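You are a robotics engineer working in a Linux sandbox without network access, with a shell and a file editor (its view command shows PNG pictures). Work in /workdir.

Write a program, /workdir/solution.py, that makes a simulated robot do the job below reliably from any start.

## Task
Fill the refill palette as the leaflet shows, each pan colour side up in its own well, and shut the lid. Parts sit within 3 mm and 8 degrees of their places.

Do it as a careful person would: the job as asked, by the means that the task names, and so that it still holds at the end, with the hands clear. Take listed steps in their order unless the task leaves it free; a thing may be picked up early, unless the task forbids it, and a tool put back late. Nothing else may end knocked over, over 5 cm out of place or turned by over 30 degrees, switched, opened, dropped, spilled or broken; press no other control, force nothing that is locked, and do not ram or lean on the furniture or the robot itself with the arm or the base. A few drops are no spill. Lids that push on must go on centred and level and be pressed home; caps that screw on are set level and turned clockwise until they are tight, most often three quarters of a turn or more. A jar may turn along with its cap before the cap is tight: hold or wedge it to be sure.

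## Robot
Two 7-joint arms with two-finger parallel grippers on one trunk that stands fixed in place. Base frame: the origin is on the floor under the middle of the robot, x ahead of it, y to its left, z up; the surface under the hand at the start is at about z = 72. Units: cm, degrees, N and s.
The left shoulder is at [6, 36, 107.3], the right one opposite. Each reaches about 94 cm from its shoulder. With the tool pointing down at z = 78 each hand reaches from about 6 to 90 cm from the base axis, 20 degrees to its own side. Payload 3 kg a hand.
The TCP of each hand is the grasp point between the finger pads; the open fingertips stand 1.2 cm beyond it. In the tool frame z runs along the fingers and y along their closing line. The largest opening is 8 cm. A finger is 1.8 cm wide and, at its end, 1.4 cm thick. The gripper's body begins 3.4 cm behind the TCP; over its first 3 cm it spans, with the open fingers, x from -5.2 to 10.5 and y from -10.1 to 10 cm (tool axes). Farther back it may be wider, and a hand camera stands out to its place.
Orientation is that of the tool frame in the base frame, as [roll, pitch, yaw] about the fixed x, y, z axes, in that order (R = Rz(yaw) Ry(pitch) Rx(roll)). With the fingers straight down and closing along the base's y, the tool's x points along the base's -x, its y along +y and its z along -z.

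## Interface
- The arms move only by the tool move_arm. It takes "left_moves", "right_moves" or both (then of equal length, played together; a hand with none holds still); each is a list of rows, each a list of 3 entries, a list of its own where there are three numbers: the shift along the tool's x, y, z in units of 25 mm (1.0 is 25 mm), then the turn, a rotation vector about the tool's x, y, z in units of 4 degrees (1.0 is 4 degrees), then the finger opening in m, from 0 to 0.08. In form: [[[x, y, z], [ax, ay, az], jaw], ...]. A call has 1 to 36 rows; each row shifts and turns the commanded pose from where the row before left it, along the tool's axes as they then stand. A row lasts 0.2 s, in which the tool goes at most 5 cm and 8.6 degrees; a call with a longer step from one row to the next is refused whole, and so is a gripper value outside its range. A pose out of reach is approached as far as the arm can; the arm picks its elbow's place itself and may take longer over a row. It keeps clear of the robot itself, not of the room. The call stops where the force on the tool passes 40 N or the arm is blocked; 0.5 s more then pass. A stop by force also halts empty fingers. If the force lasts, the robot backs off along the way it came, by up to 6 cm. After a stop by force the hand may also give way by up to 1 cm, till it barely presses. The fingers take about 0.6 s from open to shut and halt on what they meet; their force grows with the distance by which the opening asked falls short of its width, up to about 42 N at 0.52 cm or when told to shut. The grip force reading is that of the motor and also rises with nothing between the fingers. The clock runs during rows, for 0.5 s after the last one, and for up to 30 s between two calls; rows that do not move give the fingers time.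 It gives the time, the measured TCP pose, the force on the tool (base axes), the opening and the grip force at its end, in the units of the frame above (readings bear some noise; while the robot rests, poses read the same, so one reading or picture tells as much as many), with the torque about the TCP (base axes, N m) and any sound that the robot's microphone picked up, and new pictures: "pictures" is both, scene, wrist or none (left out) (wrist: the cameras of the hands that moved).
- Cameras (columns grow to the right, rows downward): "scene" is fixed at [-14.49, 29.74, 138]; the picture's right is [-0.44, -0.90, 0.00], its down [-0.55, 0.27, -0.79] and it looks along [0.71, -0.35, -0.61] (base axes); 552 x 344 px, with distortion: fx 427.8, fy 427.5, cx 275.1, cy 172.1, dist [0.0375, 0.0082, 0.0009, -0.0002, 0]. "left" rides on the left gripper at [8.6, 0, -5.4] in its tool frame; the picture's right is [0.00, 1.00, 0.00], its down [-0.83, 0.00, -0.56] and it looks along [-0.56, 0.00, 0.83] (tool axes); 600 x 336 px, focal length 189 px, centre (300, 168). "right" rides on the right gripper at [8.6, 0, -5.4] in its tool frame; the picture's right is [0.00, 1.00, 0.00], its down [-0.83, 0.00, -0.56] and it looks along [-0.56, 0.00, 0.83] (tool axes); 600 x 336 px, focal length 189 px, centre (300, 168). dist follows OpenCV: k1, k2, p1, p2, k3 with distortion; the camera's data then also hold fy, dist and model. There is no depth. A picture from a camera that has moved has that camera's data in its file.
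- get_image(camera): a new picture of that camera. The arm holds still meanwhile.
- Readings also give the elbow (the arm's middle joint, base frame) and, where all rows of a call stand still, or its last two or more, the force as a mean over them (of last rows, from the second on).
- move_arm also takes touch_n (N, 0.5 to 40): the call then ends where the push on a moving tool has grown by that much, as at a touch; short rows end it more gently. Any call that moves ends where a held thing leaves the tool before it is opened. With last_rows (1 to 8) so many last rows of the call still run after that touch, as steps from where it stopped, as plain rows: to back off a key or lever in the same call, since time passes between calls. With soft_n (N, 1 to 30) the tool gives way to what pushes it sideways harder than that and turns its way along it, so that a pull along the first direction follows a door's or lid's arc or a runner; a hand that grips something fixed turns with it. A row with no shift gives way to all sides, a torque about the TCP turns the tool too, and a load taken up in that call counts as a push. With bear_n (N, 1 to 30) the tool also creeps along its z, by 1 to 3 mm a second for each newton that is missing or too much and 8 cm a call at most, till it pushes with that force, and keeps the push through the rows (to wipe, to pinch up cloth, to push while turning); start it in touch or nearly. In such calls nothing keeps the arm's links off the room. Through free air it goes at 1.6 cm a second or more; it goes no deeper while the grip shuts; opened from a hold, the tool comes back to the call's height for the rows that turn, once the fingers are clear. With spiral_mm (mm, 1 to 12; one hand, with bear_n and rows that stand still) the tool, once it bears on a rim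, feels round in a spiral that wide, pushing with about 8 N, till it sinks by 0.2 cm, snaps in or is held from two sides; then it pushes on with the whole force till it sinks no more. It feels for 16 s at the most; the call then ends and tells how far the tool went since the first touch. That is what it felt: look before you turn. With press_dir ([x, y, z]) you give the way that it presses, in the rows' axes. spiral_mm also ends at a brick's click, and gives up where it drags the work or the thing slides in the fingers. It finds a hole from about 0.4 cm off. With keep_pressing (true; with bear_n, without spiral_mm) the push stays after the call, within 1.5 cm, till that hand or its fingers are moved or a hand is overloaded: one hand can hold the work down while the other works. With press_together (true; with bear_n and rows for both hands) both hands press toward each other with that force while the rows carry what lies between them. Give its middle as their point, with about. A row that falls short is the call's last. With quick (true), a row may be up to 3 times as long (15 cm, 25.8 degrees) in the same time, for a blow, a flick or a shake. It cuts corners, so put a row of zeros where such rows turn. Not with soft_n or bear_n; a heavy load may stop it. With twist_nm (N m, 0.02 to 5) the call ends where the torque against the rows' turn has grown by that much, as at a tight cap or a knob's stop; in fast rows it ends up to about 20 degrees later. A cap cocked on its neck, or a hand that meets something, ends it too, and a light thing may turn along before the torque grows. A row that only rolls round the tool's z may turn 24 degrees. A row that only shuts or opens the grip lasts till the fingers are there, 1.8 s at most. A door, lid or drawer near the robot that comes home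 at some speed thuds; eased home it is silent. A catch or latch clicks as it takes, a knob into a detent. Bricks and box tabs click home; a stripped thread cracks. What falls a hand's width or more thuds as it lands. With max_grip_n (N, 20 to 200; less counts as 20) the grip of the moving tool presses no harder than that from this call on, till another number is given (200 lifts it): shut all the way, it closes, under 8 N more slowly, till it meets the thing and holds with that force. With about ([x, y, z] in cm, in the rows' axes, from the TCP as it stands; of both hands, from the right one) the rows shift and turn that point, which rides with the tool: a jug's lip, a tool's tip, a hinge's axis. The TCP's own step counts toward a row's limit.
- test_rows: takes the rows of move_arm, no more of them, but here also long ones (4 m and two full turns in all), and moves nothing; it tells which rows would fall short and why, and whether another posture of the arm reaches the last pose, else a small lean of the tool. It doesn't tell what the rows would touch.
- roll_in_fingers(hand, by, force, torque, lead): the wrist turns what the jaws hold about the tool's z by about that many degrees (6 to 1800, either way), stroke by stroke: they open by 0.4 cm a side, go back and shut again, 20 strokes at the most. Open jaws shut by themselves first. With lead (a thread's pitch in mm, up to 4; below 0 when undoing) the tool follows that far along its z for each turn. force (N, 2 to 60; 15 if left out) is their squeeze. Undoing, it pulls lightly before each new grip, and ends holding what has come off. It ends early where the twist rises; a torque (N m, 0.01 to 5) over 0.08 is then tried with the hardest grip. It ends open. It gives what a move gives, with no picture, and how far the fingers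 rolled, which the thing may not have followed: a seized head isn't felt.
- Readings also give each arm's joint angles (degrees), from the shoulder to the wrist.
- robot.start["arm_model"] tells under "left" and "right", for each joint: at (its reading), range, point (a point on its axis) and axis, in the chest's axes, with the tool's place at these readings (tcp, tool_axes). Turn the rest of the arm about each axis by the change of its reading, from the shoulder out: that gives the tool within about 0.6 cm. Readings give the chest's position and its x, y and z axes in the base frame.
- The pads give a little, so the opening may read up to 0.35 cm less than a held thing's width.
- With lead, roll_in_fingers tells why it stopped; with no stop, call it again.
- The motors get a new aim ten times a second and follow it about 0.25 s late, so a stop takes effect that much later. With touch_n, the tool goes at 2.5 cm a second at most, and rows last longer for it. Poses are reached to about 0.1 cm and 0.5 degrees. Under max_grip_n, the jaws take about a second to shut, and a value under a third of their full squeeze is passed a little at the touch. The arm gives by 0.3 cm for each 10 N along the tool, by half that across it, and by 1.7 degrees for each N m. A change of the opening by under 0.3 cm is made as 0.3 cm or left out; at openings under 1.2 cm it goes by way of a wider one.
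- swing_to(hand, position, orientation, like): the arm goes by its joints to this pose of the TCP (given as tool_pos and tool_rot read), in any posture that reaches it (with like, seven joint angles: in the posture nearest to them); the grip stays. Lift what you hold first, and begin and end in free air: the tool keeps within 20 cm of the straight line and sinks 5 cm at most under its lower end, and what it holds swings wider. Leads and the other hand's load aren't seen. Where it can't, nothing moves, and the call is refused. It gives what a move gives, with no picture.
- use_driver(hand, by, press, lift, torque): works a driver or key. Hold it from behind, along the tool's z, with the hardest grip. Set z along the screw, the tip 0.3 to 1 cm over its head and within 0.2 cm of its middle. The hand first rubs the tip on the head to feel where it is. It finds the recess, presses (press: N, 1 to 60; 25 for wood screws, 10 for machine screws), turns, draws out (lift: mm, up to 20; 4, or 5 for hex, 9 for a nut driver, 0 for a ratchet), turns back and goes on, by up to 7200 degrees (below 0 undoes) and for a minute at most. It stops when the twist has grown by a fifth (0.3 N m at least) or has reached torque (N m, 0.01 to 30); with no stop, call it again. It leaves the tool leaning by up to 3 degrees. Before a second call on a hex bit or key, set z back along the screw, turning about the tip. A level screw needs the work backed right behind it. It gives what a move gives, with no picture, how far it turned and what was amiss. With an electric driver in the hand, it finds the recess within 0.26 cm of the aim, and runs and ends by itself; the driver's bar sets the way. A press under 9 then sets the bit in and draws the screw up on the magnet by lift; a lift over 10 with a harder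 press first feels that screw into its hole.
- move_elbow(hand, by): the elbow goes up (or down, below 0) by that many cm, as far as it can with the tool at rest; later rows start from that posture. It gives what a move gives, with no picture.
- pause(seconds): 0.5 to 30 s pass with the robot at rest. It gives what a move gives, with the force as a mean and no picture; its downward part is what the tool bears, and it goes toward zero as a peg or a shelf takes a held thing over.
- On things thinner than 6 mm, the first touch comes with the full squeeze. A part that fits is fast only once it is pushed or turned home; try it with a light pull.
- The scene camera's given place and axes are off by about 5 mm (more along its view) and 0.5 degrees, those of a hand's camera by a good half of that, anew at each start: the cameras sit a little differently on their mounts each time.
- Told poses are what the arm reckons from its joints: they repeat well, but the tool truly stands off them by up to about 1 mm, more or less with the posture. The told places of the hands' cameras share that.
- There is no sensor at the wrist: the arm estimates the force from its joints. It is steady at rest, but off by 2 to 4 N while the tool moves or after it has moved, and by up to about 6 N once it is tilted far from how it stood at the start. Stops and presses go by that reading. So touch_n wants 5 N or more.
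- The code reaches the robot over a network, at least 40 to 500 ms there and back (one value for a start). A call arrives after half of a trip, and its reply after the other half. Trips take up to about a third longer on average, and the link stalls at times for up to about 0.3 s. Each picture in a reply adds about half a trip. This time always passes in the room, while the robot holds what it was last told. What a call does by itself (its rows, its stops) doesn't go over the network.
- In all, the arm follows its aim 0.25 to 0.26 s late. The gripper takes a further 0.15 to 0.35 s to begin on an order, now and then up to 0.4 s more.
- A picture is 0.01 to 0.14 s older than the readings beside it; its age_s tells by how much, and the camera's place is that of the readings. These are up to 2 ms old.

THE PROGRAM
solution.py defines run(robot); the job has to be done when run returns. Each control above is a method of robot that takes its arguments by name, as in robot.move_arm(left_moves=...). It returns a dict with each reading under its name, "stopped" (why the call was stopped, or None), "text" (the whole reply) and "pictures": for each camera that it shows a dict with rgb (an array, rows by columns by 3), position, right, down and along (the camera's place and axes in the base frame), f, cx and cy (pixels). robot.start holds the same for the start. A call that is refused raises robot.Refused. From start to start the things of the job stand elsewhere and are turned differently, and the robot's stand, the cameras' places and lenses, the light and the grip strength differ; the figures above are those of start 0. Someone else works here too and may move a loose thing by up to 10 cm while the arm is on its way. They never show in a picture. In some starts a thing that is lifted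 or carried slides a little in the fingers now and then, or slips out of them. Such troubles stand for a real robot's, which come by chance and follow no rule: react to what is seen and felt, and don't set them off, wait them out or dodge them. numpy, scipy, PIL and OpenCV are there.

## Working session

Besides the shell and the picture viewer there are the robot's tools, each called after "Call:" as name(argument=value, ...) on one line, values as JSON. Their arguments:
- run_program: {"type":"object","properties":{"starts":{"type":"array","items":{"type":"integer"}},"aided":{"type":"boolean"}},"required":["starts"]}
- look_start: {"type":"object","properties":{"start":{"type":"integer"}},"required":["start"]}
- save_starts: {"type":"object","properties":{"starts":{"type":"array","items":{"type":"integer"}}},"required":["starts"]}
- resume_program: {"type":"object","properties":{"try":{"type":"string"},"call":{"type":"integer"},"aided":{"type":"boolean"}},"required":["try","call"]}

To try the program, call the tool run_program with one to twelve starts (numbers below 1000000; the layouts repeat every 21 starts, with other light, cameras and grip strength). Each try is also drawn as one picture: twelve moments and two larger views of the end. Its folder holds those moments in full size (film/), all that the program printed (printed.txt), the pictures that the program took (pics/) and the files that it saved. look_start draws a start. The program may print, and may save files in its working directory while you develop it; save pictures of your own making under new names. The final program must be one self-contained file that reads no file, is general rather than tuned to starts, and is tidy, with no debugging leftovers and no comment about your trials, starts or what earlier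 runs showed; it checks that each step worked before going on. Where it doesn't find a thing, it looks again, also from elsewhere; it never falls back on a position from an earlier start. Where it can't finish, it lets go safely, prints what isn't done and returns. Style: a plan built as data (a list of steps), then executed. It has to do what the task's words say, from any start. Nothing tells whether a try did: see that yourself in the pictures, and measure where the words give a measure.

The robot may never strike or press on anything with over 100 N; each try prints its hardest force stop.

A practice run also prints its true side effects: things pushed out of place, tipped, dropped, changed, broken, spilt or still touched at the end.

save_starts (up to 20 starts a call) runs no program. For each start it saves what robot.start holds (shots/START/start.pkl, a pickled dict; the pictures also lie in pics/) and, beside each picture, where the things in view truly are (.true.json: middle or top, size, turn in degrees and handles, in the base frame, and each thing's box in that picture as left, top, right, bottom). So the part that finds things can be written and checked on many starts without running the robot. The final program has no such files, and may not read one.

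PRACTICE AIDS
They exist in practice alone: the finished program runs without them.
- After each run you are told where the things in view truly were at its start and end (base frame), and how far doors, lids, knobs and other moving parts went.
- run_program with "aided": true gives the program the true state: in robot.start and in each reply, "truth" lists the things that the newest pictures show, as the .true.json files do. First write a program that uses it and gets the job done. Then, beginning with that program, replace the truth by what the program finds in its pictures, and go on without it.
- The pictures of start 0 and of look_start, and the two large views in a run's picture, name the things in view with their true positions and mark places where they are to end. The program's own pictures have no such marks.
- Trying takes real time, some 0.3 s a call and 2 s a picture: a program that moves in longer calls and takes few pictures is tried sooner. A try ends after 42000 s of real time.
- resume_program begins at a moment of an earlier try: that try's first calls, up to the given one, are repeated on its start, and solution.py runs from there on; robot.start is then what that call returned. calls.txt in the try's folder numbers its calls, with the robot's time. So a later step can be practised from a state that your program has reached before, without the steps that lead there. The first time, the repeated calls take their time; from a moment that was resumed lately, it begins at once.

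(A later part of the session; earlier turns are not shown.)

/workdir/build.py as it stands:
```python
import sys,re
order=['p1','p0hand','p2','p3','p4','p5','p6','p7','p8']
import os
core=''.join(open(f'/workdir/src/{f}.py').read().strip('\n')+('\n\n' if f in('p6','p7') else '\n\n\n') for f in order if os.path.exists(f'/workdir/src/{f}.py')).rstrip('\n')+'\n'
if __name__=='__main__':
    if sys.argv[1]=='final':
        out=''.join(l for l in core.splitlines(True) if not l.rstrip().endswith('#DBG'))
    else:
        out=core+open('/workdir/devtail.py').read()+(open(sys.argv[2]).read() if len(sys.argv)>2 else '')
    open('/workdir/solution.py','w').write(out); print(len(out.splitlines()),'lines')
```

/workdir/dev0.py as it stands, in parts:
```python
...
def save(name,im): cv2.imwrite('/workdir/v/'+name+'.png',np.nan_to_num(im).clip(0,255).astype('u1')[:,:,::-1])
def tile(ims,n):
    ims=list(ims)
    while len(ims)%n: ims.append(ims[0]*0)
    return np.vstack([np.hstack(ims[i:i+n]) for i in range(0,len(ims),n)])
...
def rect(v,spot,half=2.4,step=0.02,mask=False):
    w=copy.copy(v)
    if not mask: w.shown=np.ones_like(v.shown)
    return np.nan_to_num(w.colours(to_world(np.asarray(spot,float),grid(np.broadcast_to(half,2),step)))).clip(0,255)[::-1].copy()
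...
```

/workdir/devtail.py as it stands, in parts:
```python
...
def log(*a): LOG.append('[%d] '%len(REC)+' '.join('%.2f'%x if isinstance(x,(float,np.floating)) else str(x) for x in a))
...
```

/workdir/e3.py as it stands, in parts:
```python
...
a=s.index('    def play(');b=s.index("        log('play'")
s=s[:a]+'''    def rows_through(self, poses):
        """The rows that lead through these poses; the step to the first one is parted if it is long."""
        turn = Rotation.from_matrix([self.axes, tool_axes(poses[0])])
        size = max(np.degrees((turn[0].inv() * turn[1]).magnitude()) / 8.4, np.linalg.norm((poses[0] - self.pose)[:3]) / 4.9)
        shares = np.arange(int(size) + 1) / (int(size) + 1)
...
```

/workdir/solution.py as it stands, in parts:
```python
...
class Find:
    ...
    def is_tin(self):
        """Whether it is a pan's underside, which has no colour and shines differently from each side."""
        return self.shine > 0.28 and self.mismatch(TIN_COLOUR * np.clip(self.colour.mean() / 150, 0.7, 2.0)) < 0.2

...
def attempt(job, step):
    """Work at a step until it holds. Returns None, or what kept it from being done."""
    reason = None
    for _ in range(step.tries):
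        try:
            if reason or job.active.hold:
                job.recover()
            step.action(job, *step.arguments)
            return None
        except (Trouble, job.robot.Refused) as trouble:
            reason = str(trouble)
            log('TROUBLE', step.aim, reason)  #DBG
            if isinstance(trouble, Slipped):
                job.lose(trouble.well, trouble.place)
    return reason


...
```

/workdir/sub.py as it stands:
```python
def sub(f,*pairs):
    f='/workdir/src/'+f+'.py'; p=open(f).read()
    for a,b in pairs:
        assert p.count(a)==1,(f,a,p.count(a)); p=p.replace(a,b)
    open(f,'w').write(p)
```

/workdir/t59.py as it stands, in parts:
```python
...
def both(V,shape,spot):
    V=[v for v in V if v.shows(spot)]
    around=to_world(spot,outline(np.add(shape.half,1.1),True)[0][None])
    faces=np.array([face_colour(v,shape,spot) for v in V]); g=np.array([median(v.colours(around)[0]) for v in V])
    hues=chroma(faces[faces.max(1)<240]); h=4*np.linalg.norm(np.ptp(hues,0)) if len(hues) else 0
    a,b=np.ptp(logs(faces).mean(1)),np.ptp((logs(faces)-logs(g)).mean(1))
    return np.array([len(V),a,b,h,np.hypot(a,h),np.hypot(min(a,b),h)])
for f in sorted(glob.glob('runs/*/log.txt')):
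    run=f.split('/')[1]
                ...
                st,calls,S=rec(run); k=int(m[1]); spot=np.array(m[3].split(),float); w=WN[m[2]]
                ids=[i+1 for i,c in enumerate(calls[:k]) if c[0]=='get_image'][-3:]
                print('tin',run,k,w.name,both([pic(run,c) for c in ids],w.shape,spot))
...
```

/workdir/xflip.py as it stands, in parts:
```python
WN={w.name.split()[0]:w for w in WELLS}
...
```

```bash
cd /workdir && for s in 113 99 109; do echo == $s; W=90 ./lg 043_start$s 0 900 "TROUBLE|FOUND|STEP spoil|STANDING" | sed -E 's/ \[[-0-9. ]+\] [0-9.]+//' | tr '\n' ';'; echo; done; cat > t61.py <<'E'
exec(open('t59.py').read().split('X=[]')[0].replace("runs/*/log.txt","runs/043*/log.txt"))
ims=[]
for s in (113,99,109):
    run=f'043_start{s}'; st,calls,S=rec(run); pal=S[max(S)][1]['palette']
    ids=[i+1 for i,c in enumerate(calls) if c[0]=='get_image'][-1:]
    ims.append(cv2.resize(pic(run,ids[0]).rgb,(450,252)))
save('a',tile(ims,3))
E
python t61.py
```

```text
== 113
[45] STEP spoil red;[68] STANDING red pan [50.28 5.98 74.6 0.05];[125] FOUND red pan False;[142] STEP spoil rose;[161] STANDING rose blush [66.87 8.05 75.6 60.21];[183] FOUND rose blush False;[198] STEP spoil grey;[248] FOUND grey pan True;[282] FOUND grey pan False;[303] STEP spoil white;[353] FOUND white pan False;[362] TROUBLE fill white the fingers did not get it squarely;[370] FOUND white pan True;[422] FOUND white pan False;[448] STEP spoil highlighter;[463] TROUBLE spoil highlighter the left hand was stopped: stopped in row 2 (left hand): t;[525] TROUBLE fill highlighter no hand can topple it;[555] FOUND highlighter False;
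== 99
[44] STEP spoil red;[48] TROUBLE spoil red it lay otherwise than it had seemed;[52] TROUBLE fill red it was not where it had been;[60] FOUND red pan False;[99] STEP spoil rose;[102] TROUBLE spoil rose it lay otherwise than it had seemed;[140] FOUND rose blush True;[172] FOUND rose blush False;[190] STEP spoil grey;[224] FOUND grey pan True;[256] FOUND grey pan False;[275] STEP spoil white;[309] FOUND white pan False;[333] FOUND white pan True;[379] FOUND white pan False;[401] STEP spoil highlighter;[437] FOUND highlighter True;[472] FOUND highlighter False;
== 109
[46] STEP spoil red;[67] STANDING red pan [75.96 -6.24 74.6 270.45];[89] FOUND red pan False;[108] STEP spoil rose;[126] STANDING rose blush [38.05 4.85 75.6 389.75];[145] FOUND rose blush True;[175] FOUND rose blush False;[190] STEP spoil grey;[220] FOUND grey pan True;[252] FOUND grey pan False;[291] STEP spoil white;[333] FOUND white pan True;[366] FOUND white pan False;[385] STEP spoil highlighter;[420] FOUND highlighter True;[454] FOUND highlighter False;
tin 043_start109 145 rose blush [3.   0.3  0.34 0.25 0.39 0.39]
tin 043_start109 220 grey pan [3.   0.34 0.29 0.02 0.35 0.29]
tin 043_start109 333 white pan [3.   0.39 0.33 0.   0.39 0.33]
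tin 043_start109 420 highlighter [3.   0.44 0.38 0.09 0.45 0.39]
tin 043_start113 248 grey pan [3.   0.28 0.33 0.   0.28 0.28]
tin 043_start113 370 white pan [3.   0.54 0.53 0.11 0.55 0.54]
tin 043_start99 140 rose blush [3.   0.28 0.27 0.35 0.45 0.44]
tin 043_start99 224 grey pan [3.   0.56 0.43 0.25 0.61 0.49]
tin 043_start99 333 white pan [3.   0.59 0.43 0.02 0.59 0.44]
tin 043_start99 437 highlighter [3.   0.12 0.25 0.44 0.45 0.45]
```

View /workdir/v/a.png

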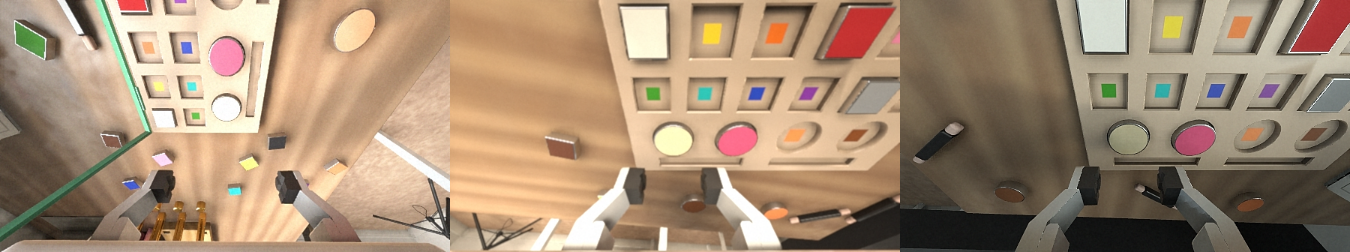

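```bash
cd /workdir && W=130 ./lg 043_start99 300 335 "standing|FOUND|SEAT|STAGE|sits|seated|TURN"; W=130 ./lg 043_start113 345 372 "standing|FOUND|SEAT|STAGE|sits|seated|TURN"; cat > t62.py <<'E'
exec(open('t59.py').read().split('for f in sorted')[0])
ims=[]
for f in sorted(glob.glob('runs/*/log.txt')):
    run=f.split('/')[1]
    for l in open(f):
        m=re.match(r'\[(\d+)\] FOUND (\w+)[^\[]*\[([^\]]*)\] \S+ False',l)
        if m and m[2] in ('white','grey','highlighter'):
            try:
                st,calls,S=rec(run); k=int(m[1]); spot=np.array(m[3].split(),float); w=WN[m[2]]
                if spot[2]>73.5: continue
                ids=[i+1 for i,c in enumerate(calls[:k]) if c[0]=='get_image'][-3:]; V=[pic(run,c) for c in ids]
                print(run,k,m[2],both(V,w.shape,spot)[1:])
                if (run,k) in (('043_start99',309),('043_start113',353)): ims+=[rect(v,spot,3.6,0.04) for v in V]
            except Exception as e: pass
save('a',tile(ims,6))
E
python t62.py
```

```text
[309] standing [71.87 4.23 74.6 170.] 0.32
[309] seated finds white pan [(0.17, 0.32)]
[309] FOUND white pan [71.7 3.89 73.09 29.83] 73.20 False
[309] SEAT white pan left G-8,0.4 [71.51 4.24 73.89 119.83 -8.] [57.97 -4.92 74.54 100.16 -8.] 10.42
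[326] sits white pan False
[333] standing [58.95 -5.04 74.6 10.] 0.45
[333] seated finds white pan [(0.44, 0.16)]
[333] FOUND white pan [58.04 -5.25 73.65 9.3] 73.77 True
[333] STAGE white pan left G-4,0.4 0 [57.98 -4.85 74.49 99.3 -4.] [67.8 12.35 73.84 119.3 -4.] 36.63
[353] standing [66.65 1.18 74.6 90.] 0.57
[353] seated finds white pan []
[353] FOUND white pan [58.12 0.42 73.34 -1.71] 73.76 False
[353] STAGE white pan right G20,0 0 [58.12 0.42 74.48 268.29 20.] [52. 6. 74.14 268.29 20.] 31.20
[370] standing [60.22 0.72 74.6 100.] 0.42
[370] seated finds white pan None
[370] FOUND white pan [63.65 6.03 72.83 0.02] 72.83 True
[370] STAGE white pan left G0,0 0 [63.65 6.03 73.48 0.02 0.] [66. 12. 73.48 0.02 0.] 23.94
021_start8 72 white [0.06 0.09 0.   0.06 0.06]
025_start16 444 highlighter [0.07 0.09 0.04 0.08 0.08]
025_start8 72 white [0.05 0.08 0.   0.05 0.05]
026_start20 180 white [0.02 0.16 0.   0.02 0.02]
026_start39 55 white [0.07 0.08 0.05 0.09 0.09]
031_start59 72 white [0.05 0.19 0.06 0.07 0.07]
032_start58 503 highlighter [0.09 0.11 0.03 0.1  0.1 ]
038_start86 364 grey [0.06 0.08 0.02 0.07 0.07]
038_start86 383 grey [0.07 0.   0.04 0.08 0.04]
038_start86 403 grey [0.06 0.02 0.02 0.06 0.03]
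038_start86 423 grey [0.11 0.03 0.03 0.11 0.04]
038_start86 445 grey [0.04 0.03 0.02 0.04 0.04]
038_start86 465 grey [0.03 0.02 0.03 0.04 0.03]
038_start86 485 grey [0.05 0.01 0.02 0.06 0.02]
038_start86 739 grey [0.2  0.06 0.09 0.22 0.1 ]
038_start86 774 grey [0.08 0.04 0.02 0.08 0.05]
038_start86 806 grey [0.14 0.06 0.07 0.16 0.09]
038_start86 845 grey [0.25 0.06 0.05 0.25 0.08]
038_start91 501 grey [0.12 0.08 0.01 0.12 0.08]
038_start91 549 grey [0.12 0.13 0.03 0.12 0.12]
039_start86 9 grey [0.22 0.08 0.19 0.29 0.2 ]
039_start86 47 grey [0.18 0.1  1.39 1.41 1.4 ]
039_start86 75 grey [0.6  0.42 1.14 1.29 1.21]
039_start86 112 grey [0.38 0.13 1.37 1.42 1.37]
039_start86 150 grey [0.36 0.05 0.15 0.39 0.16]
040_start101 458 highlighter [0.01 0.14 0.05 0.05 0.05]
043_start109 252 grey [0.07 0.01 0.01 0.07 0.02]
043_start109 366 white [0.01 0.05 0.   0.01 0.01]
043_start109 454 highlighter [0.07 0.11 0.   0.07 0.07]
043_start113 282 grey [0.12 0.07 0.03 0.12 0.08]
043_start113 353 white [0.18 0.35 0.   0.18 0.18]
043_start113 422 white [0.  0.2 0.  0.  0. ]
043_start113 555 highlighter [0.09 0.07 0.04 0.1  0.08]
043_start99 256 grey [0.14 0.1  0.02 0.14 0.1 ]
043_start99 309 white [0.5  0.27 0.04 0.5  0.27]
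043_start99 379 white [0.08 0.04 0.   0.08 0.04]
043_start99 472 highlighter [0.02 0.07 0.02 0.03 0.03]
```

View /workdir/v/a.png

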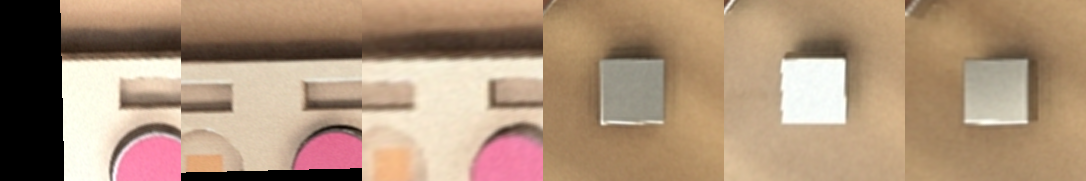

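```bash
cd /workdir && cat > t52.py <<'E'
from sub import sub
sub('p2',("self.shine > 0.28","self.shine > 0.23"))
sub('p8',("""            log('TROUBLE', step.aim, reason)  #DBG
""","""            log('TROUBLE', step.aim, reason)  #DBG
            print(f"Setback while trying to {step.aim}: {reason}.")
"""))
E
python t52.py && cp -r src src_c11b && python lint.py && cp solution.py sol_final_044.py
```

```text
2141 lines
attrs never read set()
log/keep set()
```

Call:
run_program(starts=[120,121,122,123,124,125,126,127,128,129,130,131])

```text
start 120: the program ran to its end; ended at 1470 s after 765 calls; force stops 0; side effects: none; picture: runs/044_start120/film.png
truly, at the start (base frame, cm): refill palette middle [47.0, -2.1, 72.6], turned -170.0 degrees; white eyeshadow pan middle [72.1, 4.3, 72.5], turned 8.0 degrees; yellow eyeshadow pan middle [61.9, 15.2, 72.5], turned 100.0 degrees; orange eyeshadow pan middle [48.1, -18.5, 72.5], turned -103.0 degrees; red eyeshadow pan middle [70.3, -17.0, 72.5], turned -76.0 degrees; pink eyeshadow pan middle [64.8, -16.9, 72.5], turned -62.0 degrees; brown eyeshadow pan middle [65.9, 6.1, 72.5], turned 173.0 degrees; green eyeshadow pan middle [75.4, -3.0, 72.5], turned 156.0 degrees; teal eyeshadow pan middle [76.9, -17.5, 72.5], turned 105.0 degrees; blue eyeshadow pan middle [65.3, -8.7, 72.5], turned -66.0 degrees; purple eyeshadow pan middle [80.2, -11.1, 72.5], turned 63.0 degrees; grey eyeshadow pan middle [82.1, 8.1, 72.5], turned -136.0 degrees; black eyeshadow pan middle [59.0, -17.4, 72.5], turned 120.0 degrees; highlighter pan middle [28.2, 4.6, 72.5], turned -19.0 degrees; rose blush pan middle [28.8, -9.0, 72.5], turned 78.0 degrees; peach blush pan middle [37.2, 14.4, 72.5], turned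 36.0 degrees
truly, at the end (base frame, cm): refill palette middle [47.7, -1.8, 72.6], turned -170.0 degrees; white eyeshadow pan middle [58.7, -5.1, 73.2], turned 10.0 degrees; yellow eyeshadow pan middle [54.7, -5.8, 73.2], turned 100.0 degrees; orange eyeshadow pan middle [50.7, -6.6, 73.2], turned -80.0 degrees; red eyeshadow pan middle [46.6, -7.4, 73.2], turned -80.0 degrees; pink eyeshadow pan middle [42.6, -8.0, 73.1], turned 11.0 degrees; brown eyeshadow pan middle [38.6, -8.8, 73.2], turned -169.0 degrees; green eyeshadow pan middle [58.0, -1.1, 73.2], turned -169.0 degrees; teal eyeshadow pan middle [54.0, -1.9, 73.2], turned 11.0 degrees; blue eyeshadow pan middle [50.0, -2.6, 73.2], turned -79.0 degrees; purple eyeshadow pan middle [45.9, -3.4, 73.2], turned 11.0 degrees; grey eyeshadow pan middle [41.9, -4.1, 73.2], turned -170.0 degrees; black eyeshadow pan middle [37.8, -4.8, 73.2], turned -170.0 degrees; highlighter pan middle [55.8, 2.7, 73.1], turned -23.0 degrees; rose blush pan middle [50.0, 1.6, 73.1], turned 74.0 degrees; peach blush pan middle [44.3, 0.6, 73.1], turned 32.0 degrees
Setback while trying to set the yellow pan into its well: the part slipped out.
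Setback while trying to set the yellow pan into its well: it does not go into its well.
Setback while trying to set the orange pan into its well: the part slipped out.
Setback while trying to set the green pan into its well: it was not where it had been.
The palette is filled and its lid is shut.

start 121: the program ran to its end; ended at 1040 s after 664 calls; force stops 0; side effects: none; picture: runs/044_start121/film.png
truly, at the start (base frame, cm): refill palette middle [47.8, -2.7, 72.6], turned 178.0 degrees; white eyeshadow pan middle [63.7, 11.8, 72.5], turned 39.0 degrees; yellow eyeshadow pan middle [71.2, 13.8, 72.5], turned -122.0 degrees; orange eyeshadow pan middle [67.8, 4.6, 72.5], turned -159.0 degrees; red eyeshadow pan middle [66.7, -1.6, 72.5], turned -101.0 degrees; pink eyeshadow pan middle [77.6, 9.8, 72.5], turned 18.0 degrees; brown eyeshadow pan middle [83.1, -19.1, 72.5], turned 19.0 degrees; green eyeshadow pan middle [76.8, -17.5, 72.5], turned -16.0 degrees; teal eyeshadow pan middle [78.0, 20.3, 72.5], turned -64.0 degrees; blue eyeshadow pan middle [73.3, -12.0, 72.5], turned -125.0 degrees; purple eyeshadow pan middle [80.4, 4.5, 72.5], turned 9.0 degrees; grey eyeshadow pan middle [75.7, -3.0, 72.5], turned -115.0 degrees; black eyeshadow pan middle [86.4, 17.6, 72.5], turned -121.0 degrees; highlighter pan middle [51.3, -17.6, 72.5], turned -143.0 degrees; rose blush pan middle [56.9, 17.7, 72.5], turned -51.0 degrees; peach blush pan middle [36.5, -19.3, 72.5], turned 21.0 degrees
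truly, at the end (base frame, cm): refill palette middle [48.9, -2.7, 72.6], turned 178.0 degrees; white eyeshadow pan middle [59.0, -8.3, 73.2], turned -2.0 degrees; yellow eyeshadow pan middle [54.9, -8.1, 73.2], turned -92.0 degrees; orange eyeshadow pan middle [50.8, -8.0, 73.2], turned 178.0 degrees; red eyeshadow pan middle [46.7, -7.9, 73.2], turned -92.0 degrees; pink eyeshadow pan middle [42.6, -7.7, 73.2], turned -2.0 degrees; brown eyeshadow pan middle [38.5, -7.5, 73.2], turned -2.0 degrees; green eyeshadow pan middle [59.1, -4.3, 73.2], turned -2.0 degrees; teal eyeshadow pan middle [55.0, -4.1, 73.2], turned -92.0 degrees; blue eyeshadow pan middle [50.9, -4.0, 73.2], turned -2.0 degrees; purple eyeshadow pan middle [46.9, -3.9, 73.2], turned -92.0 degrees; grey eyeshadow pan middle [42.8, -3.7, 73.2], turned 178.0 degrees; black eyeshadow pan middle [38.6, -3.5, 73.2], turned -92.0 degrees; highlighter pan middle [57.7, -0.1, 73.1], turned -145.0 degrees; rose blush pan middle [51.9, 0.1, 73.1], turned -50.0 degrees; peach blush pan middle [46.2, 0.3, 73.1], turned 19.0 degrees
Setback while trying to set the highlighter into its well: it does not go into its well.
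The palette is filled and its lid is shut.

start 122: the program ran to its end; ended at 1112 s after 615 calls; force stops 0; side effects: none; picture: runs/044_start122/film.png
truly, at the start (base frame, cm): refill palette middle [48.7, -0.5, 72.6], turned -174.0 degrees; white eyeshadow pan middle [77.5, -17.9, 72.5], turned 163.0 degrees; yellow eyeshadow pan middle [67.6, -7.0, 72.5], turned -175.0 degrees; orange eyeshadow pan middle [83.0, -10.7, 72.5], turned 55.0 degrees; red eyeshadow pan middle [80.3, 11.6, 72.5], turned -48.0 degrees; pink eyeshadow pan middle [74.0, 14.7, 72.5], turned -130.0 degrees; brown eyeshadow pan middle [65.5, 8.7, 72.5], turned -24.0 degrees; green eyeshadow pan middle [52.2, 14.3, 72.5], turned 74.0 degrees; teal eyeshadow pan middle [90.1, 13.7, 72.5], turned -104.0 degrees; blue eyeshadow pan middle [46.0, 14.2, 72.5], turned 49.0 degrees; purple eyeshadow pan middle [66.6, 15.7, 72.5], turned 126.0 degrees; grey eyeshadow pan middle [61.6, -14.7, 72.5], turned -100.0 degrees; black eyeshadow pan middle [72.7, 1.3, 72.5], turned -160.0 degrees; highlighter pan middle [27.1, 8.3, 72.5], turned 169.0 degrees; rose blush pan middle [41.1, -16.4, 72.5], turned 7.0 degrees; peach blush pan middle [28.4, -4.4, 72.5], turned -132.0 degrees
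truly, at the end (base frame, cm): refill palette middle [49.3, -0.3, 72.6], turned -174.0 degrees; white eyeshadow pan middle [60.0, -4.4, 73.2], turned 96.0 degrees; yellow eyeshadow pan middle [55.9, -4.8, 73.2], turned -174.0 degrees; orange eyeshadow pan middle [51.8, -5.2, 73.2], turned 6.0 degrees; red eyeshadow pan middle [47.7, -5.6, 73.2], turned -84.0 degrees; pink eyeshadow pan middle [43.7, -6.0, 73.2], turned -174.0 degrees; brown eyeshadow pan middle [39.6, -6.5, 73.2], turned 6.0 degrees; green eyeshadow pan middle [59.6, -0.4, 73.2], turned 6.0 degrees; teal eyeshadow pan middle [55.5, -0.8, 73.2], turned -84.0 degrees; blue eyeshadow pan middle [51.4, -1.2, 73.2], turned 6.0 degrees; purple eyeshadow pan middle [47.4, -1.6, 73.2], turned 96.0 degrees; grey eyeshadow pan middle [43.3, -2.0, 73.2], turned -84.0 degrees; black eyeshadow pan middle [39.2, -2.5, 73.2], turned -174.0 degrees; highlighter pan middle [57.6, 3.6, 73.1], turned 179.0 degrees; rose blush pan middle [51.8, 3.1, 73.1], turned 13.0 degrees; peach blush pan middle [46.1, 2.5, 73.1], turned -126.0 degrees
Setback while trying to set the red pan into its well: the part slipped out.
Setback while trying to set the first applicator into its well: the part slipped out.
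Setback while trying to set the highlighter into its well: the part slipped out.
The palette is filled and its lid is shut.

start 123: the program ran to its end; ended at 785 s after 448 calls; force stops 0; side effects: none; picture: runs/044_start123/film.png
truly, at the start (base frame, cm): refill palette middle [53.3, -8.5, 72.6], turned 177.0 degrees; white eyeshadow pan middle [79.7, 7.2, 72.5], turned -32.0 degrees; yellow eyeshadow pan middle [82.9, 14.9, 72.5], turned -131.0 degrees; orange eyeshadow pan middle [70.5, 10.7, 72.5], turned -93.0 degrees; red eyeshadow pan middle [83.1, -1.2, 72.5], turned 19.0 degrees; pink eyeshadow pan middle [58.7, 18.9, 72.5], turned 99.0 degrees; brown eyeshadow pan middle [62.5, 9.0, 72.5], turned 103.0 degrees; green eyeshadow pan middle [61.0, 14.0, 72.5], turned 156.0 degrees; teal eyeshadow pan middle [72.6, 5.0, 72.5], turned -180.0 degrees; blue eyeshadow pan middle [75.5, -17.4, 72.5], turned -95.0 degrees; purple eyeshadow pan middle [53.0, 14.5, 72.5], turned -82.0 degrees; grey eyeshadow pan middle [85.2, 9.3, 72.5], turned 80.0 degrees; black eyeshadow pan middle [67.2, 16.2, 72.5], turned 157.0 degrees; highlighter pan middle [52.5, 8.2, 72.5], turned 138.0 degrees; rose blush pan middle [34.5, -0.3, 72.5], turned -66.0 degrees; peach blush pan middle [25.0, 0.4, 72.5], turned 113.0 degrees
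truly, at the end (base frame, cm): refill palette middle [53.9, -8.5, 72.6], turned 177.0 degrees; white eyeshadow pan middle [63.8, -14.3, 73.2], turned -93.0 degrees; yellow eyeshadow pan middle [59.7, -14.1, 73.2], turned 177.0 degrees; orange eyeshadow pan middle [55.6, -13.8, 73.2], turned -93.0 degrees; red eyeshadow pan middle [51.6, -13.6, 73.2], turned -93.0 degrees; pink eyeshadow pan middle [47.4, -13.4, 73.2], turned 87.0 degrees; brown eyeshadow pan middle [43.3, -13.1, 73.2], turned 87.0 degrees; green eyeshadow pan middle [64.1, -10.3, 73.2], turned 177.0 degrees; teal eyeshadow pan middle [60.0, -10.0, 73.2], turned 177.0 degrees; blue eyeshadow pan middle [55.9, -9.8, 73.2], turned 177.0 degrees; purple eyeshadow pan middle [51.8, -9.6, 73.2], turned -93.0 degrees; grey eyeshadow pan middle [47.7, -9.3, 73.2], turned 87.0 degrees; black eyeshadow pan middle [43.5, -9.1, 73.2], turned 177.0 degrees; highlighter pan middle [62.8, -6.0, 73.1], turned 136.0 degrees; rose blush pan middle [56.9, -5.7, 73.1], turned -69.0 degrees; peach blush pan middle [51.2, -5.4, 73.1], turned 110.0 degrees
The palette is filled and its lid is shut.

start 124: the program ran to its end; ended at 910 s after 521 calls; force stops 0; side effects: none; picture: runs/044_start124/film.png
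truly, at the start (base frame, cm): refill palette middle [57.0, -0.9, 72.6], turned 77.0 degrees; white eyeshadow pan middle [72.6, -6.7, 72.5], turned -150.0 degrees; yellow eyeshadow pan middle [80.5, 1.4, 72.5], turned -67.0 degrees; orange eyeshadow pan middle [78.8, -14.1, 72.5], turned -97.0 degrees; red eyeshadow pan middle [79.6, -6.1, 72.5], turned -67.0 degrees; pink eyeshadow pan middle [56.1, -21.2, 72.5], turned 163.0 degrees; brown eyeshadow pan middle [79.1, 8.8, 72.5], turned -85.0 degrees; green eyeshadow pan middle [83.8, -13.8, 72.5], turned -164.0 degrees; teal eyeshadow pan middle [72.3, 3.6, 72.5], turned 134.0 degrees; blue eyeshadow pan middle [77.6, 13.7, 72.5], turned 89.0 degrees; purple eyeshadow pan middle [68.3, -21.9, 72.5], turned 15.0 degrees; grey eyeshadow pan middle [79.3, -19.8, 72.5], turned -117.0 degrees; black eyeshadow pan middle [72.6, 14.9, 72.5], turned -37.0 degrees; highlighter pan middle [42.3, -8.8, 72.5], turned 10.0 degrees; rose blush pan middle [34.6, -5.6, 72.5], turned -151.0 degrees; peach blush pan middle [31.7, -14.8, 72.5], turned -145.0 degrees
truly, at the end (base frame, cm): refill palette middle [56.9, -2.0, 72.6], turned 78.0 degrees; white eyeshadow pan middle [49.6, -10.9, 73.2], turned -102.0 degrees; yellow eyeshadow pan middle [50.5, -6.9, 73.2], turned -102.0 degrees; orange eyeshadow pan middle [51.3, -2.9, 73.2], turned -102.0 degrees; red eyeshadow pan middle [52.2, 1.1, 73.2], turned 77.0 degrees; pink eyeshadow pan middle [53.1, 5.1, 73.2], turned 168.0 degrees; brown eyeshadow pan middle [54.0, 9.1, 73.2], turned 168.0 degrees; green eyeshadow pan middle [53.5, -11.8, 73.2], turned -12.0 degrees; teal eyeshadow pan middle [54.4, -7.8, 73.2], turned 168.0 degrees; blue eyeshadow pan middle [55.2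, -3.8, 73.2], turned 78.0 degrees; purple eyeshadow pan middle [56.1, 0.2, 73.2], turned -12.0 degrees; grey eyeshadow pan middle [57.0, 4.2, 73.2], turned -102.0 degrees; black eyeshadow pan middle [57.9, 8.3, 73.2], turned -102.0 degrees; highlighter pan middle [57.9, -11.1, 73.1], turned -18.0 degrees; rose blush pan middle [59.1, -5.4, 73.1], turned -179.0 degrees; peach blush pan middle [60.4, 0.2, 73.1], turned -143.0 degrees
The palette is filled and its lid is shut.

start 125: the program ran to its end; ended at 1312 s after 640 calls; force stops 0; side effects: none; picture: runs/044_start125/film.png
truly, at the start (base frame, cm): refill palette middle [50.5, 1.2, 72.6], turned -180.0 degrees; white eyeshadow pan middle [58.9, -19.5, 72.5], turned -103.0 degrees; yellow eyeshadow pan middle [68.1, 5.8, 72.5], turned 91.0 degrees; orange eyeshadow pan middle [77.5, -3.8, 72.5], turned -27.0 degrees; red eyeshadow pan middle [89.4, 14.9, 72.5], turned 103.0 degrees; pink eyeshadow pan middle [77.4, -19.0, 72.5], turned 96.0 degrees; brown eyeshadow pan middle [46.2, 15.4, 72.5], turned 20.0 degrees; green eyeshadow pan middle [68.3, -14.3, 72.5], turned -7.0 degrees; teal eyeshadow pan middle [66.0, 13.2, 72.5], turned 131.0 degrees; blue eyeshadow pan middle [64.3, 19.3, 72.5], turned 80.0 degrees; purple eyeshadow pan middle [58.1, 21.7, 72.5], turned -161.0 degrees; grey eyeshadow pan middle [80.0, 9.9, 72.5], turned 164.0 degrees; black eyeshadow pan middle [76.4, -8.5, 72.5], turned -173.0 degrees; highlighter pan middle [53.4, 14.3, 72.5], turned 131.0 degrees; rose blush pan middle [36.5, 19.6, 72.5], turned 177.0 degrees; peach blush pan middle [52.7, -13.5, 72.5], turned 32.0 degrees
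truly, at the end (base frame, cm): refill palette middle [53.4, 2.4, 72.6], turned 179.0 degrees; white eyeshadow pan middle [63.6, -3.0, 73.2], turned -91.0 degrees; yellow eyeshadow pan middle [59.5, -2.9, 73.2], turned 179.0 degrees; orange eyeshadow pan middle [55.4, -2.8, 73.2], turned -1.0 degrees; red eyeshadow pan middle [51.3, -2.7, 73.2], turned 89.0 degrees; pink eyeshadow pan middle [47.2, -2.7, 73.2], turned 89.0 degrees; brown eyeshadow pan middle [43.1, -2.6, 73.2], turned 89.0 degrees; green eyeshadow pan middle [63.7, 1.0, 73.2], turned 179.0 degrees; teal eyeshadow pan middle [59.6, 1.1, 73.2], turned 179.0 degrees; blue eyeshadow pan middle [55.5, 1.2, 73.2], turned 89.0 degrees; purple eyeshadow pan middle [51.4, 1.2, 73.2], turned 179.0 degrees; grey eyeshadow pan middle [47.2, 1.4, 73.2], turned 179.0 degrees; black eyeshadow pan middle [43.1, 1.4, 73.2], turned 179.0 degrees; highlighter pan middle [62.1, 5.3, 73.1], turned 130.0 degrees; rose blush pan middle [56.3, 5.3, 73.1], turned 176.0 degrees; peach blush pan middle [50.6, 5.5, 73.1], turned 167.0 degrees
Setback while trying to set the green pan into its well: it lay otherwise than it had seemed.
The palette is filled and its lid is shut.

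start 126: the program ran to its end; ended at 1091 s after 656 calls; force stops 0; side effects: none; picture: runs/044_start126/film.png
truly, at the start (base frame, cm): refill palette middle [53.1, -4.4, 72.6], turned 106.0 degrees; white eyeshadow pan middle [70.2, 9.7, 72.5], turned -114.0 degrees; yellow eyeshadow pan middle [76.2, 5.7, 72.5], turned 52.0 degrees; orange eyeshadow pan middle [35.0, -13.9, 72.5], turned -32.0 degrees; red eyeshadow pan middle [87.4, 14.1, 72.5], turned -72.0 degrees; pink eyeshadow pan middle [80.2, -7.6, 72.5], turned 74.0 degrees; brown eyeshadow pan middle [72.0, 19.9, 72.5], turned 0.0 degrees; green eyeshadow pan middle [59.9, 21.4, 72.5], turned -103.0 degrees; teal eyeshadow pan middle [82.2, -0.4, 72.5], turned -112.0 degrees; blue eyeshadow pan middle [79.9, 11.5, 72.5], turned -17.0 degrees; purple eyeshadow pan middle [61.9, 14.4, 72.5], turned -33.0 degrees; grey eyeshadow pan middle [72.9, -16.4, 72.5], turned 96.0 degrees; black eyeshadow pan middle [73.3, -10.6, 72.5], turned 125.0 degrees; highlighter pan middle [28.4, -4.3, 72.5], turned 154.0 degrees; rose blush pan middle [29.4, -17.5, 72.5], turned 98.0 degrees; peach blush pan middle [49.1, 14.9, 72.5], turned -63.0 degrees
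truly, at the end (base frame, cm): refill palette middle [53.1, -4.8, 72.6], turned 106.0 degrees; white eyeshadow pan middle [51.0, -16.1, 73.2], turned 16.0 degrees; yellow eyeshadow pan middle [49.8, -12.2, 73.2], turned 16.0 degrees; orange eyeshadow pan middle [48.7, -8.2, 73.2], turned 17.0 degrees; red eyeshadow pan middle [47.5, -4.3, 73.2], turned -74.0 degrees; pink eyeshadow pan middle [46.4, -0.4, 73.2], turned -74.0 degrees; brown eyeshadow pan middle [45.3, 3.6, 73.2], turned 16.0 degrees; green eyeshadow pan middle [54.8, -15.0, 73.2], turned -74.0 degrees; teal eyeshadow pan middle [53.6, -11.1, 73.2], turned -74.0 degrees; blue eyeshadow pan middle [52.5, -7.2, 73.2], turned 16.0 degrees; purple eyeshadow pan middle [51.4, -3.2, 73.2], turned -74.0 degrees; grey eyeshadow pan middle [50.3, 0.7, 73.2], turned -164.0 degrees; black eyeshadow pan middle [49.1, 4.7, 73.2], turned -164.0 degrees; highlighter pan middle [58.4, -12.4, 73.1], turned 139.0 degrees; rose blush pan middle [56.7, -6.8, 73.1], turned 98.0 degrees; peach blush pan middle [55.2, -1.2, 73.1], turned -62.0 degrees
Setback while trying to set the orange pan into its well: the part slipped out.
Setback while trying to set the first applicator into its well: the part slipped out.
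The palette is filled and its lid is shut.

start 127: the program ran to its end; ended at 1283 s after 734 calls; force stops 0; side effects: none; picture: runs/044_start127/film.png
truly, at the start (base frame, cm): refill palette middle [53.9, 0.7, 72.6], turned 177.0 degrees; white eyeshadow pan middle [65.9, 13.7, 72.5], turned -92.0 degrees; yellow eyeshadow pan middle [59.8, 18.9, 72.5], turned 79.0 degrees; orange eyeshadow pan middle [52.8, -14.4, 72.5], turned 39.0 degrees; red eyeshadow pan middle [53.9, 20.1, 72.5], turned 129.0 degrees; pink eyeshadow pan middle [58.3, -18.4, 72.5], turned 157.0 degrees; brown eyeshadow pan middle [47.5, 13.5, 72.5], turned -113.0 degrees; green eyeshadow pan middle [80.1, -16.7, 72.5], turned 46.0 degrees; teal eyeshadow pan middle [89.5, 11.4, 72.5], turned -123.0 degrees; blue eyeshadow pan middle [80.6, 5.4, 72.5], turned 129.0 degrees; purple eyeshadow pan middle [74.6, -13.2, 72.5], turned 92.0 degrees; grey eyeshadow pan middle [75.9, -5.0, 72.5], turned 97.0 degrees; black eyeshadow pan middle [77.4, 0.3, 72.5], turned 170.0 degrees; highlighter pan middle [34.0, 19.7, 72.5], turned -110.0 degrees; rose blush pan middle [40.6, 16.5, 72.5], turned 83.0 degrees; peach blush pan middle [32.7, -1.4, 72.5], turned -157.0 degrees
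truly, at the end (base frame, cm): refill palette middle [54.9, 0.7, 72.6], turned 177.0 degrees; white eyeshadow pan middle [64.8, -5.0, 73.2], turned -93.0 degrees; yellow eyeshadow pan middle [60.7, -4.8, 73.2], turned 177.0 degrees; orange eyeshadow pan middle [56.6, -4.6, 73.2], turned 87.0 degrees; red eyeshadow pan middle [52.6, -4.4, 73.2], turned 177.0 degrees; pink eyeshadow pan middle [48.5, -4.2, 73.2], turned 177.0 degrees; brown eyeshadow pan middle [44.4, -3.9, 73.2], turned -93.0 degrees; green eyeshadow pan middle [65.0, -1.0, 73.2], turned -3.0 degrees; teal eyeshadow pan middle [60.9, -0.8, 73.2], turned -93.0 degrees; blue eyeshadow pan middle [56.9, -0.6, 73.2], turned 87.0 degrees; purple eyeshadow pan middle [52.8, -0.3, 73.2], turned 177.0 degrees; grey eyeshadow pan middle [48.7, -0.2, 73.2], turned -3.0 degrees; black eyeshadow pan middle [44.6, 0.1, 73.2], turned 87.0 degrees; highlighter pan middle [63.8, 3.3, 73.1], turned -142.0 degrees; rose blush pan middle [58.0, 3.6, 73.1], turned 79.0 degrees; peach blush pan middle [52.2, 3.9, 73.1], turned -160.0 degrees
Setback while trying to set the white pan into its well: it was not where it had been.
Setback while trying to set the grey pan into its well: it lay otherwise than it had seemed.
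Setback while trying to set the second applicator into its well: the part slipped out.
The palette is filled and its lid is shut.

start 128: the program ran to its end; ended at 1035 s after 598 calls; force stops 0; side effects: none; picture: runs/044_start128/film.png
truly, at the start (base frame, cm): refill palette middle [50.0, -7.8, 72.6], turned 180.0 degrees; white eyeshadow pan middle [58.6, 5.9, 72.5], turned 171.0 degrees; yellow eyeshadow pan middle [77.7, -10.4, 72.5], turned 108.0 degrees; orange eyeshadow pan middle [62.0, -21.0, 72.5], turned -104.0 degrees; red eyeshadow pan middle [73.4, 9.8, 72.5], turned 49.0 degrees; pink eyeshadow pan middle [73.3, -18.4, 72.5], turned 132.0 degrees; brown eyeshadow pan middle [44.0, 11.2, 72.5], turned 176.0 degrees; green eyeshadow pan middle [78.5, 3.8, 72.5], turned 122.0 degrees; teal eyeshadow pan middle [66.1, 6.4, 72.5], turned 131.0 degrees; blue eyeshadow pan middle [53.7, 8.2, 72.5], turned -72.0 degrees; purple eyeshadow pan middle [66.5, 12.8, 72.5], turned 57.0 degrees; grey eyeshadow pan middle [84.7, 2.8, 72.5], turned -41.0 degrees; black eyeshadow pan middle [82.9, -28.1, 72.5], turned 175.0 degrees; highlighter pan middle [30.3, 5.5, 72.5], turned -87.0 degrees; rose blush pan middle [29.1, 13.6, 72.5], turned -3.0 degrees; peach blush pan middle [25.4, -5.2, 72.5], turned -163.0 degrees
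truly, at the end (base frame, cm): refill palette middle [50.2, -7.9, 72.6], turned 179.0 degrees; white eyeshadow pan middle [60.4, -13.2, 73.2], turned 89.0 degrees; yellow eyeshadow pan middle [56.3, -13.1, 73.2], turned 89.0 degrees; orange eyeshadow pan middle [52.2, -13.1, 73.2], turned -91.0 degrees; red eyeshadow pan middle [48.1, -13.0, 73.2], turned -1.0 degrees; pink eyeshadow pan middle [44.0, -13.0, 73.2], turned 89.0 degrees; brown eyeshadow pan middle [39.9, -12.9, 73.2], turned -91.0 degrees; green eyeshadow pan middle [60.5, -9.2, 73.2], turned 89.0 degrees; teal eyeshadow pan middle [56.4, -9.1, 73.2], turned 89.0 degrees; blue eyeshadow pan middle [52.3, -9.1, 73.2], turned -91.0 degrees; purple eyeshadow pan middle [48.2, -9.0, 73.2], turned 89.0 degrees; grey eyeshadow pan middle [44.1, -9.0, 73.2], turned -1.0 degrees; black eyeshadow pan middle [40.0, -8.9, 73.2], turned 179.0 degrees; highlighter pan middle [59.0, -5.0, 73.1], turned -87.0 degrees; rose blush pan middle [53.1, -5.0, 73.1], turned -4.0 degrees; peach blush pan middle [47.4, -4.8, 73.1], turned -164.0 degrees
The palette is filled and its lid is shut.

start 129: the program ran to its end; ended at 1449 s after 684 calls; force stops 0; side effects: none; picture: runs/044_start129/film.png
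truly, at the start (base frame, cm): refill palette middle [56.3, 3.7, 72.6], turned -110.0 degrees; white eyeshadow pan middle [57.3, -21.5, 72.5], turned -50.0 degrees; yellow eyeshadow pan middle [78.5, 9.6, 72.5], turned 108.0 degrees; orange eyeshadow pan middle [39.4, -10.4, 72.5], turned -136.0 degrees; red eyeshadow pan middle [83.8, 8.6, 72.5], turned 34.0 degrees; pink eyeshadow pan middle [77.1, -24.9, 72.5], turned -136.0 degrees; brown eyeshadow pan middle [77.5, -7.9, 72.5], turned -71.0 degrees; green eyeshadow pan middle [73.8, 2.4, 72.5], turned -7.0 degrees; teal eyeshadow pan middle [41.5, -17.1, 72.5], turned -176.0 degrees; blue eyeshadow pan middle [82.9, -14.4, 72.5], turned -51.0 degrees; purple eyeshadow pan middle [53.8, -16.5, 72.5], turned -172.0 degrees; grey eyeshadow pan middle [73.8, -17.7, 72.5], turned -77.0 degrees; black eyeshadow pan middle [71.1, -8.8, 72.5], turned -34.0 degrees; highlighter pan middle [29.0, -16.4, 72.5], turned -15.0 degrees; rose blush pan middle [30.8, 0.1, 72.5], turned 22.0 degrees; peach blush pan middle [40.4, 8.8, 72.5], turned -54.0 degrees
truly, at the end (base frame, cm): refill palette middle [57.1, 4.4, 72.6], turned -109.0 degrees; white eyeshadow pan middle [65.3, 12.4, 73.2], turned 161.0 degrees; yellow eyeshadow pan middle [64.0, 8.5, 73.2], turned -109.0 degrees; orange eyeshadow pan middle [62.6, 4.7, 73.2], turned -109.0 degrees; red eyeshadow pan middle [61.3, 0.8, 73.2], turned 71.0 degrees; pink eyeshadow pan middle [60.1, -3.1, 73.2], turned -109.0 degrees; brown eyeshadow pan middle [58.7, -7.0, 73.2], turned 161.0 degrees; green eyeshadow pan middle [61.5, 13.7, 73.2], turned -19.0 degrees; teal eyeshadow pan middle [60.2, 9.9, 73.2], turned 161.0 degrees; blue eyeshadow pan middle [58.9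, 6.0, 73.2], turned -109.0 degrees; purple eyeshadow pan middle [57.6, 2.1, 73.2], turned 161.0 degrees; grey eyeshadow pan middle [56.3, -1.8, 73.2], turned -109.0 degrees; black eyeshadow pan middle [54.9, -5.7, 73.2], turned -109.0 degrees; highlighter pan middle [57.0, 13.7, 73.1], turned -20.0 degrees; rose blush pan middle [55.2, 8.2, 73.1], turned 19.0 degrees; peach blush pan middle [53.3, 2.7, 73.1], turned -55.0 degrees
Setback while trying to set the yellow pan into its well: the left hand was stopped: stopped in row 1 (left hand): the force on the tool changed by as much as was asked; the commanded pose now lies on the row's line, as far along as the tool got.
Setback while trying to set the red pan into its well: the lid did not follow.
Setback while trying to set the grey pan into its well: it was not where it had been.
Setback while trying to set the peach blush into its well: it was not where it had been.
The palette is filled and its lid is shut.

start 130: the program ran to its end; ended at 1118 s after 610 calls; force stops 0; side effects: none; picture: runs/044_start130/film.png
truly, at the start (base frame, cm): refill palette middle [47.2, -12.6, 72.6], turned -85.0 degrees; white eyeshadow pan middle [65.8, 9.1, 72.5], turned 166.0 degrees; yellow eyeshadow pan middle [62.4, -10.3, 72.5], turned -140.0 degrees; orange eyeshadow pan middle [79.6, -22.8, 72.5], turned -79.0 degrees; red eyeshadow pan middle [75.7, -7.4, 72.5], turned -84.0 degrees; pink eyeshadow pan middle [61.8, -23.7, 72.5], turned -179.0 degrees; brown eyeshadow pan middle [78.7, 15.1, 72.5], turned 25.0 degrees; green eyeshadow pan middle [65.3, -2.0, 72.5], turned 102.0 degrees; teal eyeshadow pan middle [77.6, 7.7, 72.5], turned 43.0 degrees; blue eyeshadow pan middle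 [60.8, 8.3, 72.5], turned -84.0 degrees; purple eyeshadow pan middle [61.5, 2.9, 72.5], turned 104.0 degrees; grey eyeshadow pan middle [61.2, 14.5, 72.5], turned 93.0 degrees; black eyeshadow pan middle [85.2, 12.3, 72.5], turned -38.0 degrees; highlighter pan middle [47.0, 6.8, 72.5], turned 160.0 degrees; rose blush pan middle [40.0, 6.1, 72.5], turned 92.0 degrees; peach blush pan middle [32.6, -22.4, 72.5], turned 123.0 degrees
truly, at the end (base frame, cm): refill palette middle [46.9, -11.5, 72.6], turned -85.0 degrees; white eyeshadow pan middle [51.2, -0.9, 73.2], turned 5.0 degrees; yellow eyeshadow pan middle [51.6, -5.0, 73.2], turned 95.0 degrees; orange eyeshadow pan middle [52.0, -9.1, 73.2], turned -85.0 degrees; red eyeshadow pan middle [52.3, -13.2, 73.2], turned -175.0 degrees; pink eyeshadow pan middle [52.6, -17.3, 73.2], turned 5.0 degrees; brown eyeshadow pan middle [53.0, -21.4, 73.2], turned 5.0 degrees; green eyeshadow pan middle [47.2, -1.3, 73.2], turned 95.0 degrees; teal eyeshadow pan middle [47.6, -5.3, 73.2], turned 5.0 degrees; blue eyeshadow pan middle [47.9, -9.4, 73.2], turned 5.0 degrees; purple eyeshadow pan middle [48.2, -13.5, 73.2], turned 95.0 degrees; grey eyeshadow pan middle [48.6, -17.6, 73.2], turned 95.0 degrees; black eyeshadow pan middle [49.0, -21.7, 73.2], turned 5.0 degrees; highlighter pan middle [43.2, -3.1, 73.1], turned 165.0 degrees; rose blush pan middle [43.7, -8.9, 73.1], turned 142.0 degrees; peach blush pan middle [44.1, -14.7, 73.1], turned 126.0 degrees
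Setback while trying to set the green pan into its well: it lay otherwise than it had seemed.
Setback while trying to set the blue pan into its well: it does not go into its well.
The palette is filled and its lid is shut.

start 131: the program ran to its end; ended at 1199 s after 679 calls; force stops 0; side effects: none; picture: runs/044_start131/film.png
truly, at the start (base frame, cm): refill palette middle [55.9, -7.8, 72.6], turned -170.0 degrees; white eyeshadow pan middle [76.4, -10.3, 72.5], turned -155.0 degrees; yellow eyeshadow pan middle [71.5, 5.8, 72.5], turned -11.0 degrees; orange eyeshadow pan middle [63.2, 8.9, 72.5], turned -120.0 degrees; red eyeshadow pan middle [80.8, -3.5, 72.5], turned 54.0 degrees; pink eyeshadow pan middle [85.2, 3.0, 72.5], turned 104.0 degrees; brown eyeshadow pan middle [88.5, 8.0, 72.5], turned -16.0 degrees; green eyeshadow pan middle [82.4, -17.1, 72.5], turned -173.0 degrees; teal eyeshadow pan middle [48.5, -22.3, 72.5], turned 166.0 degrees; blue eyeshadow pan middle [50.7, 6.2, 72.5], turned -5.0 degrees; purple eyeshadow pan middle [51.2, 14.7, 72.5], turned 160.0 degrees; grey eyeshadow pan middle [58.1, 12.4, 72.5], turned 8.0 degrees; black eyeshadow pan middle [68.6, -22.5, 72.5], turned 159.0 degrees; highlighter pan middle [31.5, -9.3, 72.5], turned -39.0 degrees; rose blush pan middle [37.7, -4.9, 72.5], turned -4.0 degrees; peach blush pan middle [44.8, 10.2, 72.5], turned 65.0 degrees
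truly, at the end (base frame, cm): refill palette middle [56.9, -7.3, 72.6], turned -171.0 degrees; white eyeshadow pan middle [67.8, -10.7, 73.2], turned -81.0 degrees; yellow eyeshadow pan middle [63.7, -11.4, 73.2], turned 9.0 degrees; orange eyeshadow pan middle [59.7, -12.1, 73.2], turned -171.0 degrees; red eyeshadow pan middle [55.7, -12.8, 73.2], turned 9.0 degrees; pink eyeshadow pan middle [51.6, -13.5, 73.2], turned 99.0 degrees; brown eyeshadow pan middle [47.6, -14.1, 73.2], turned 9.0 degrees; green eyeshadow pan middle [67.1, -6.9, 73.2], turned -171.0 degrees; teal eyeshadow pan middle [63.1, -7.5, 73.2], turned 99.0 degrees; blue eyeshadow pan middle [59.0, -8.1, 73.2], turned 9.0 degrees; purple eyeshadow pan middle [55.0, -8.8, 73.2], turned -171.0 degrees; grey eyeshadow pan middle [51.0, -9.5, 73.2], turned 9.0 degrees; black eyeshadow pan middle [46.9, -10.2, 73.2], turned -171.0 degrees; highlighter pan middle [64.9, -2.9, 73.1], turned -18.0 degrees; rose blush pan middle [59.3, -3.9, 73.1], turned -14.0 degrees; peach blush pan middle [53.6, -4.7, 73.1], turned 59.0 degrees
Setback while trying to set the first applicator into its well: the part slipped out.
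Setback while trying to set the first applicator into its well: the part slipped out.
The palette is filled and its lid is shut.
```

```bash
cd /workdir
cat > v/p044.txt <<'E'
{120:((47.0,-2.1,-170),(47.7,-1.8,-169.6)),121:((47.8,-2.7,178),(48.9,-2.7,178)),122:((48.7,-0.5,-174),(49.3,-0.3,-174)),123:((53.3,-8.5,177),(53.9,-8.5,176.7)),
124:((57.0,-0.9,77),(56.9,-2.0,77.6)),125:((50.5,1.2,180),(53.4,2.4,179)),126:((53.1,-4.4,106),(53.1,-4.8,106)),127:((53.9,0.7,177),(54.9,0.7,177)),
128:((50.0,-7.8,180),(50.2,-7.9,179.2)),129:((56.3,3.7,-110),(57.1,4.4,-109)),130:((47.2,-12.6,-85),(46.9,-11.5,-85)),131:((55.9,-7.8,-170),(56.9,-7.3,-170.6))}
E
python chk.py 044 v/p044.txt 2>&1 | tail -5; python - <<'E'
import cv2,numpy as np
ims=[cv2.imread(f'/workdir/v/c{k}.png') for k in range(3)]
w=ims[0].shape[1]//3
cv2.imwrite('/workdir/v/a.png',np.hstack([i[:,2*w:] for i in ims]))
cv2.imwrite('/workdir/v/b.png',np.hstack([i[:,:w] for i in ims]))
E
```

```text
(no output)
```

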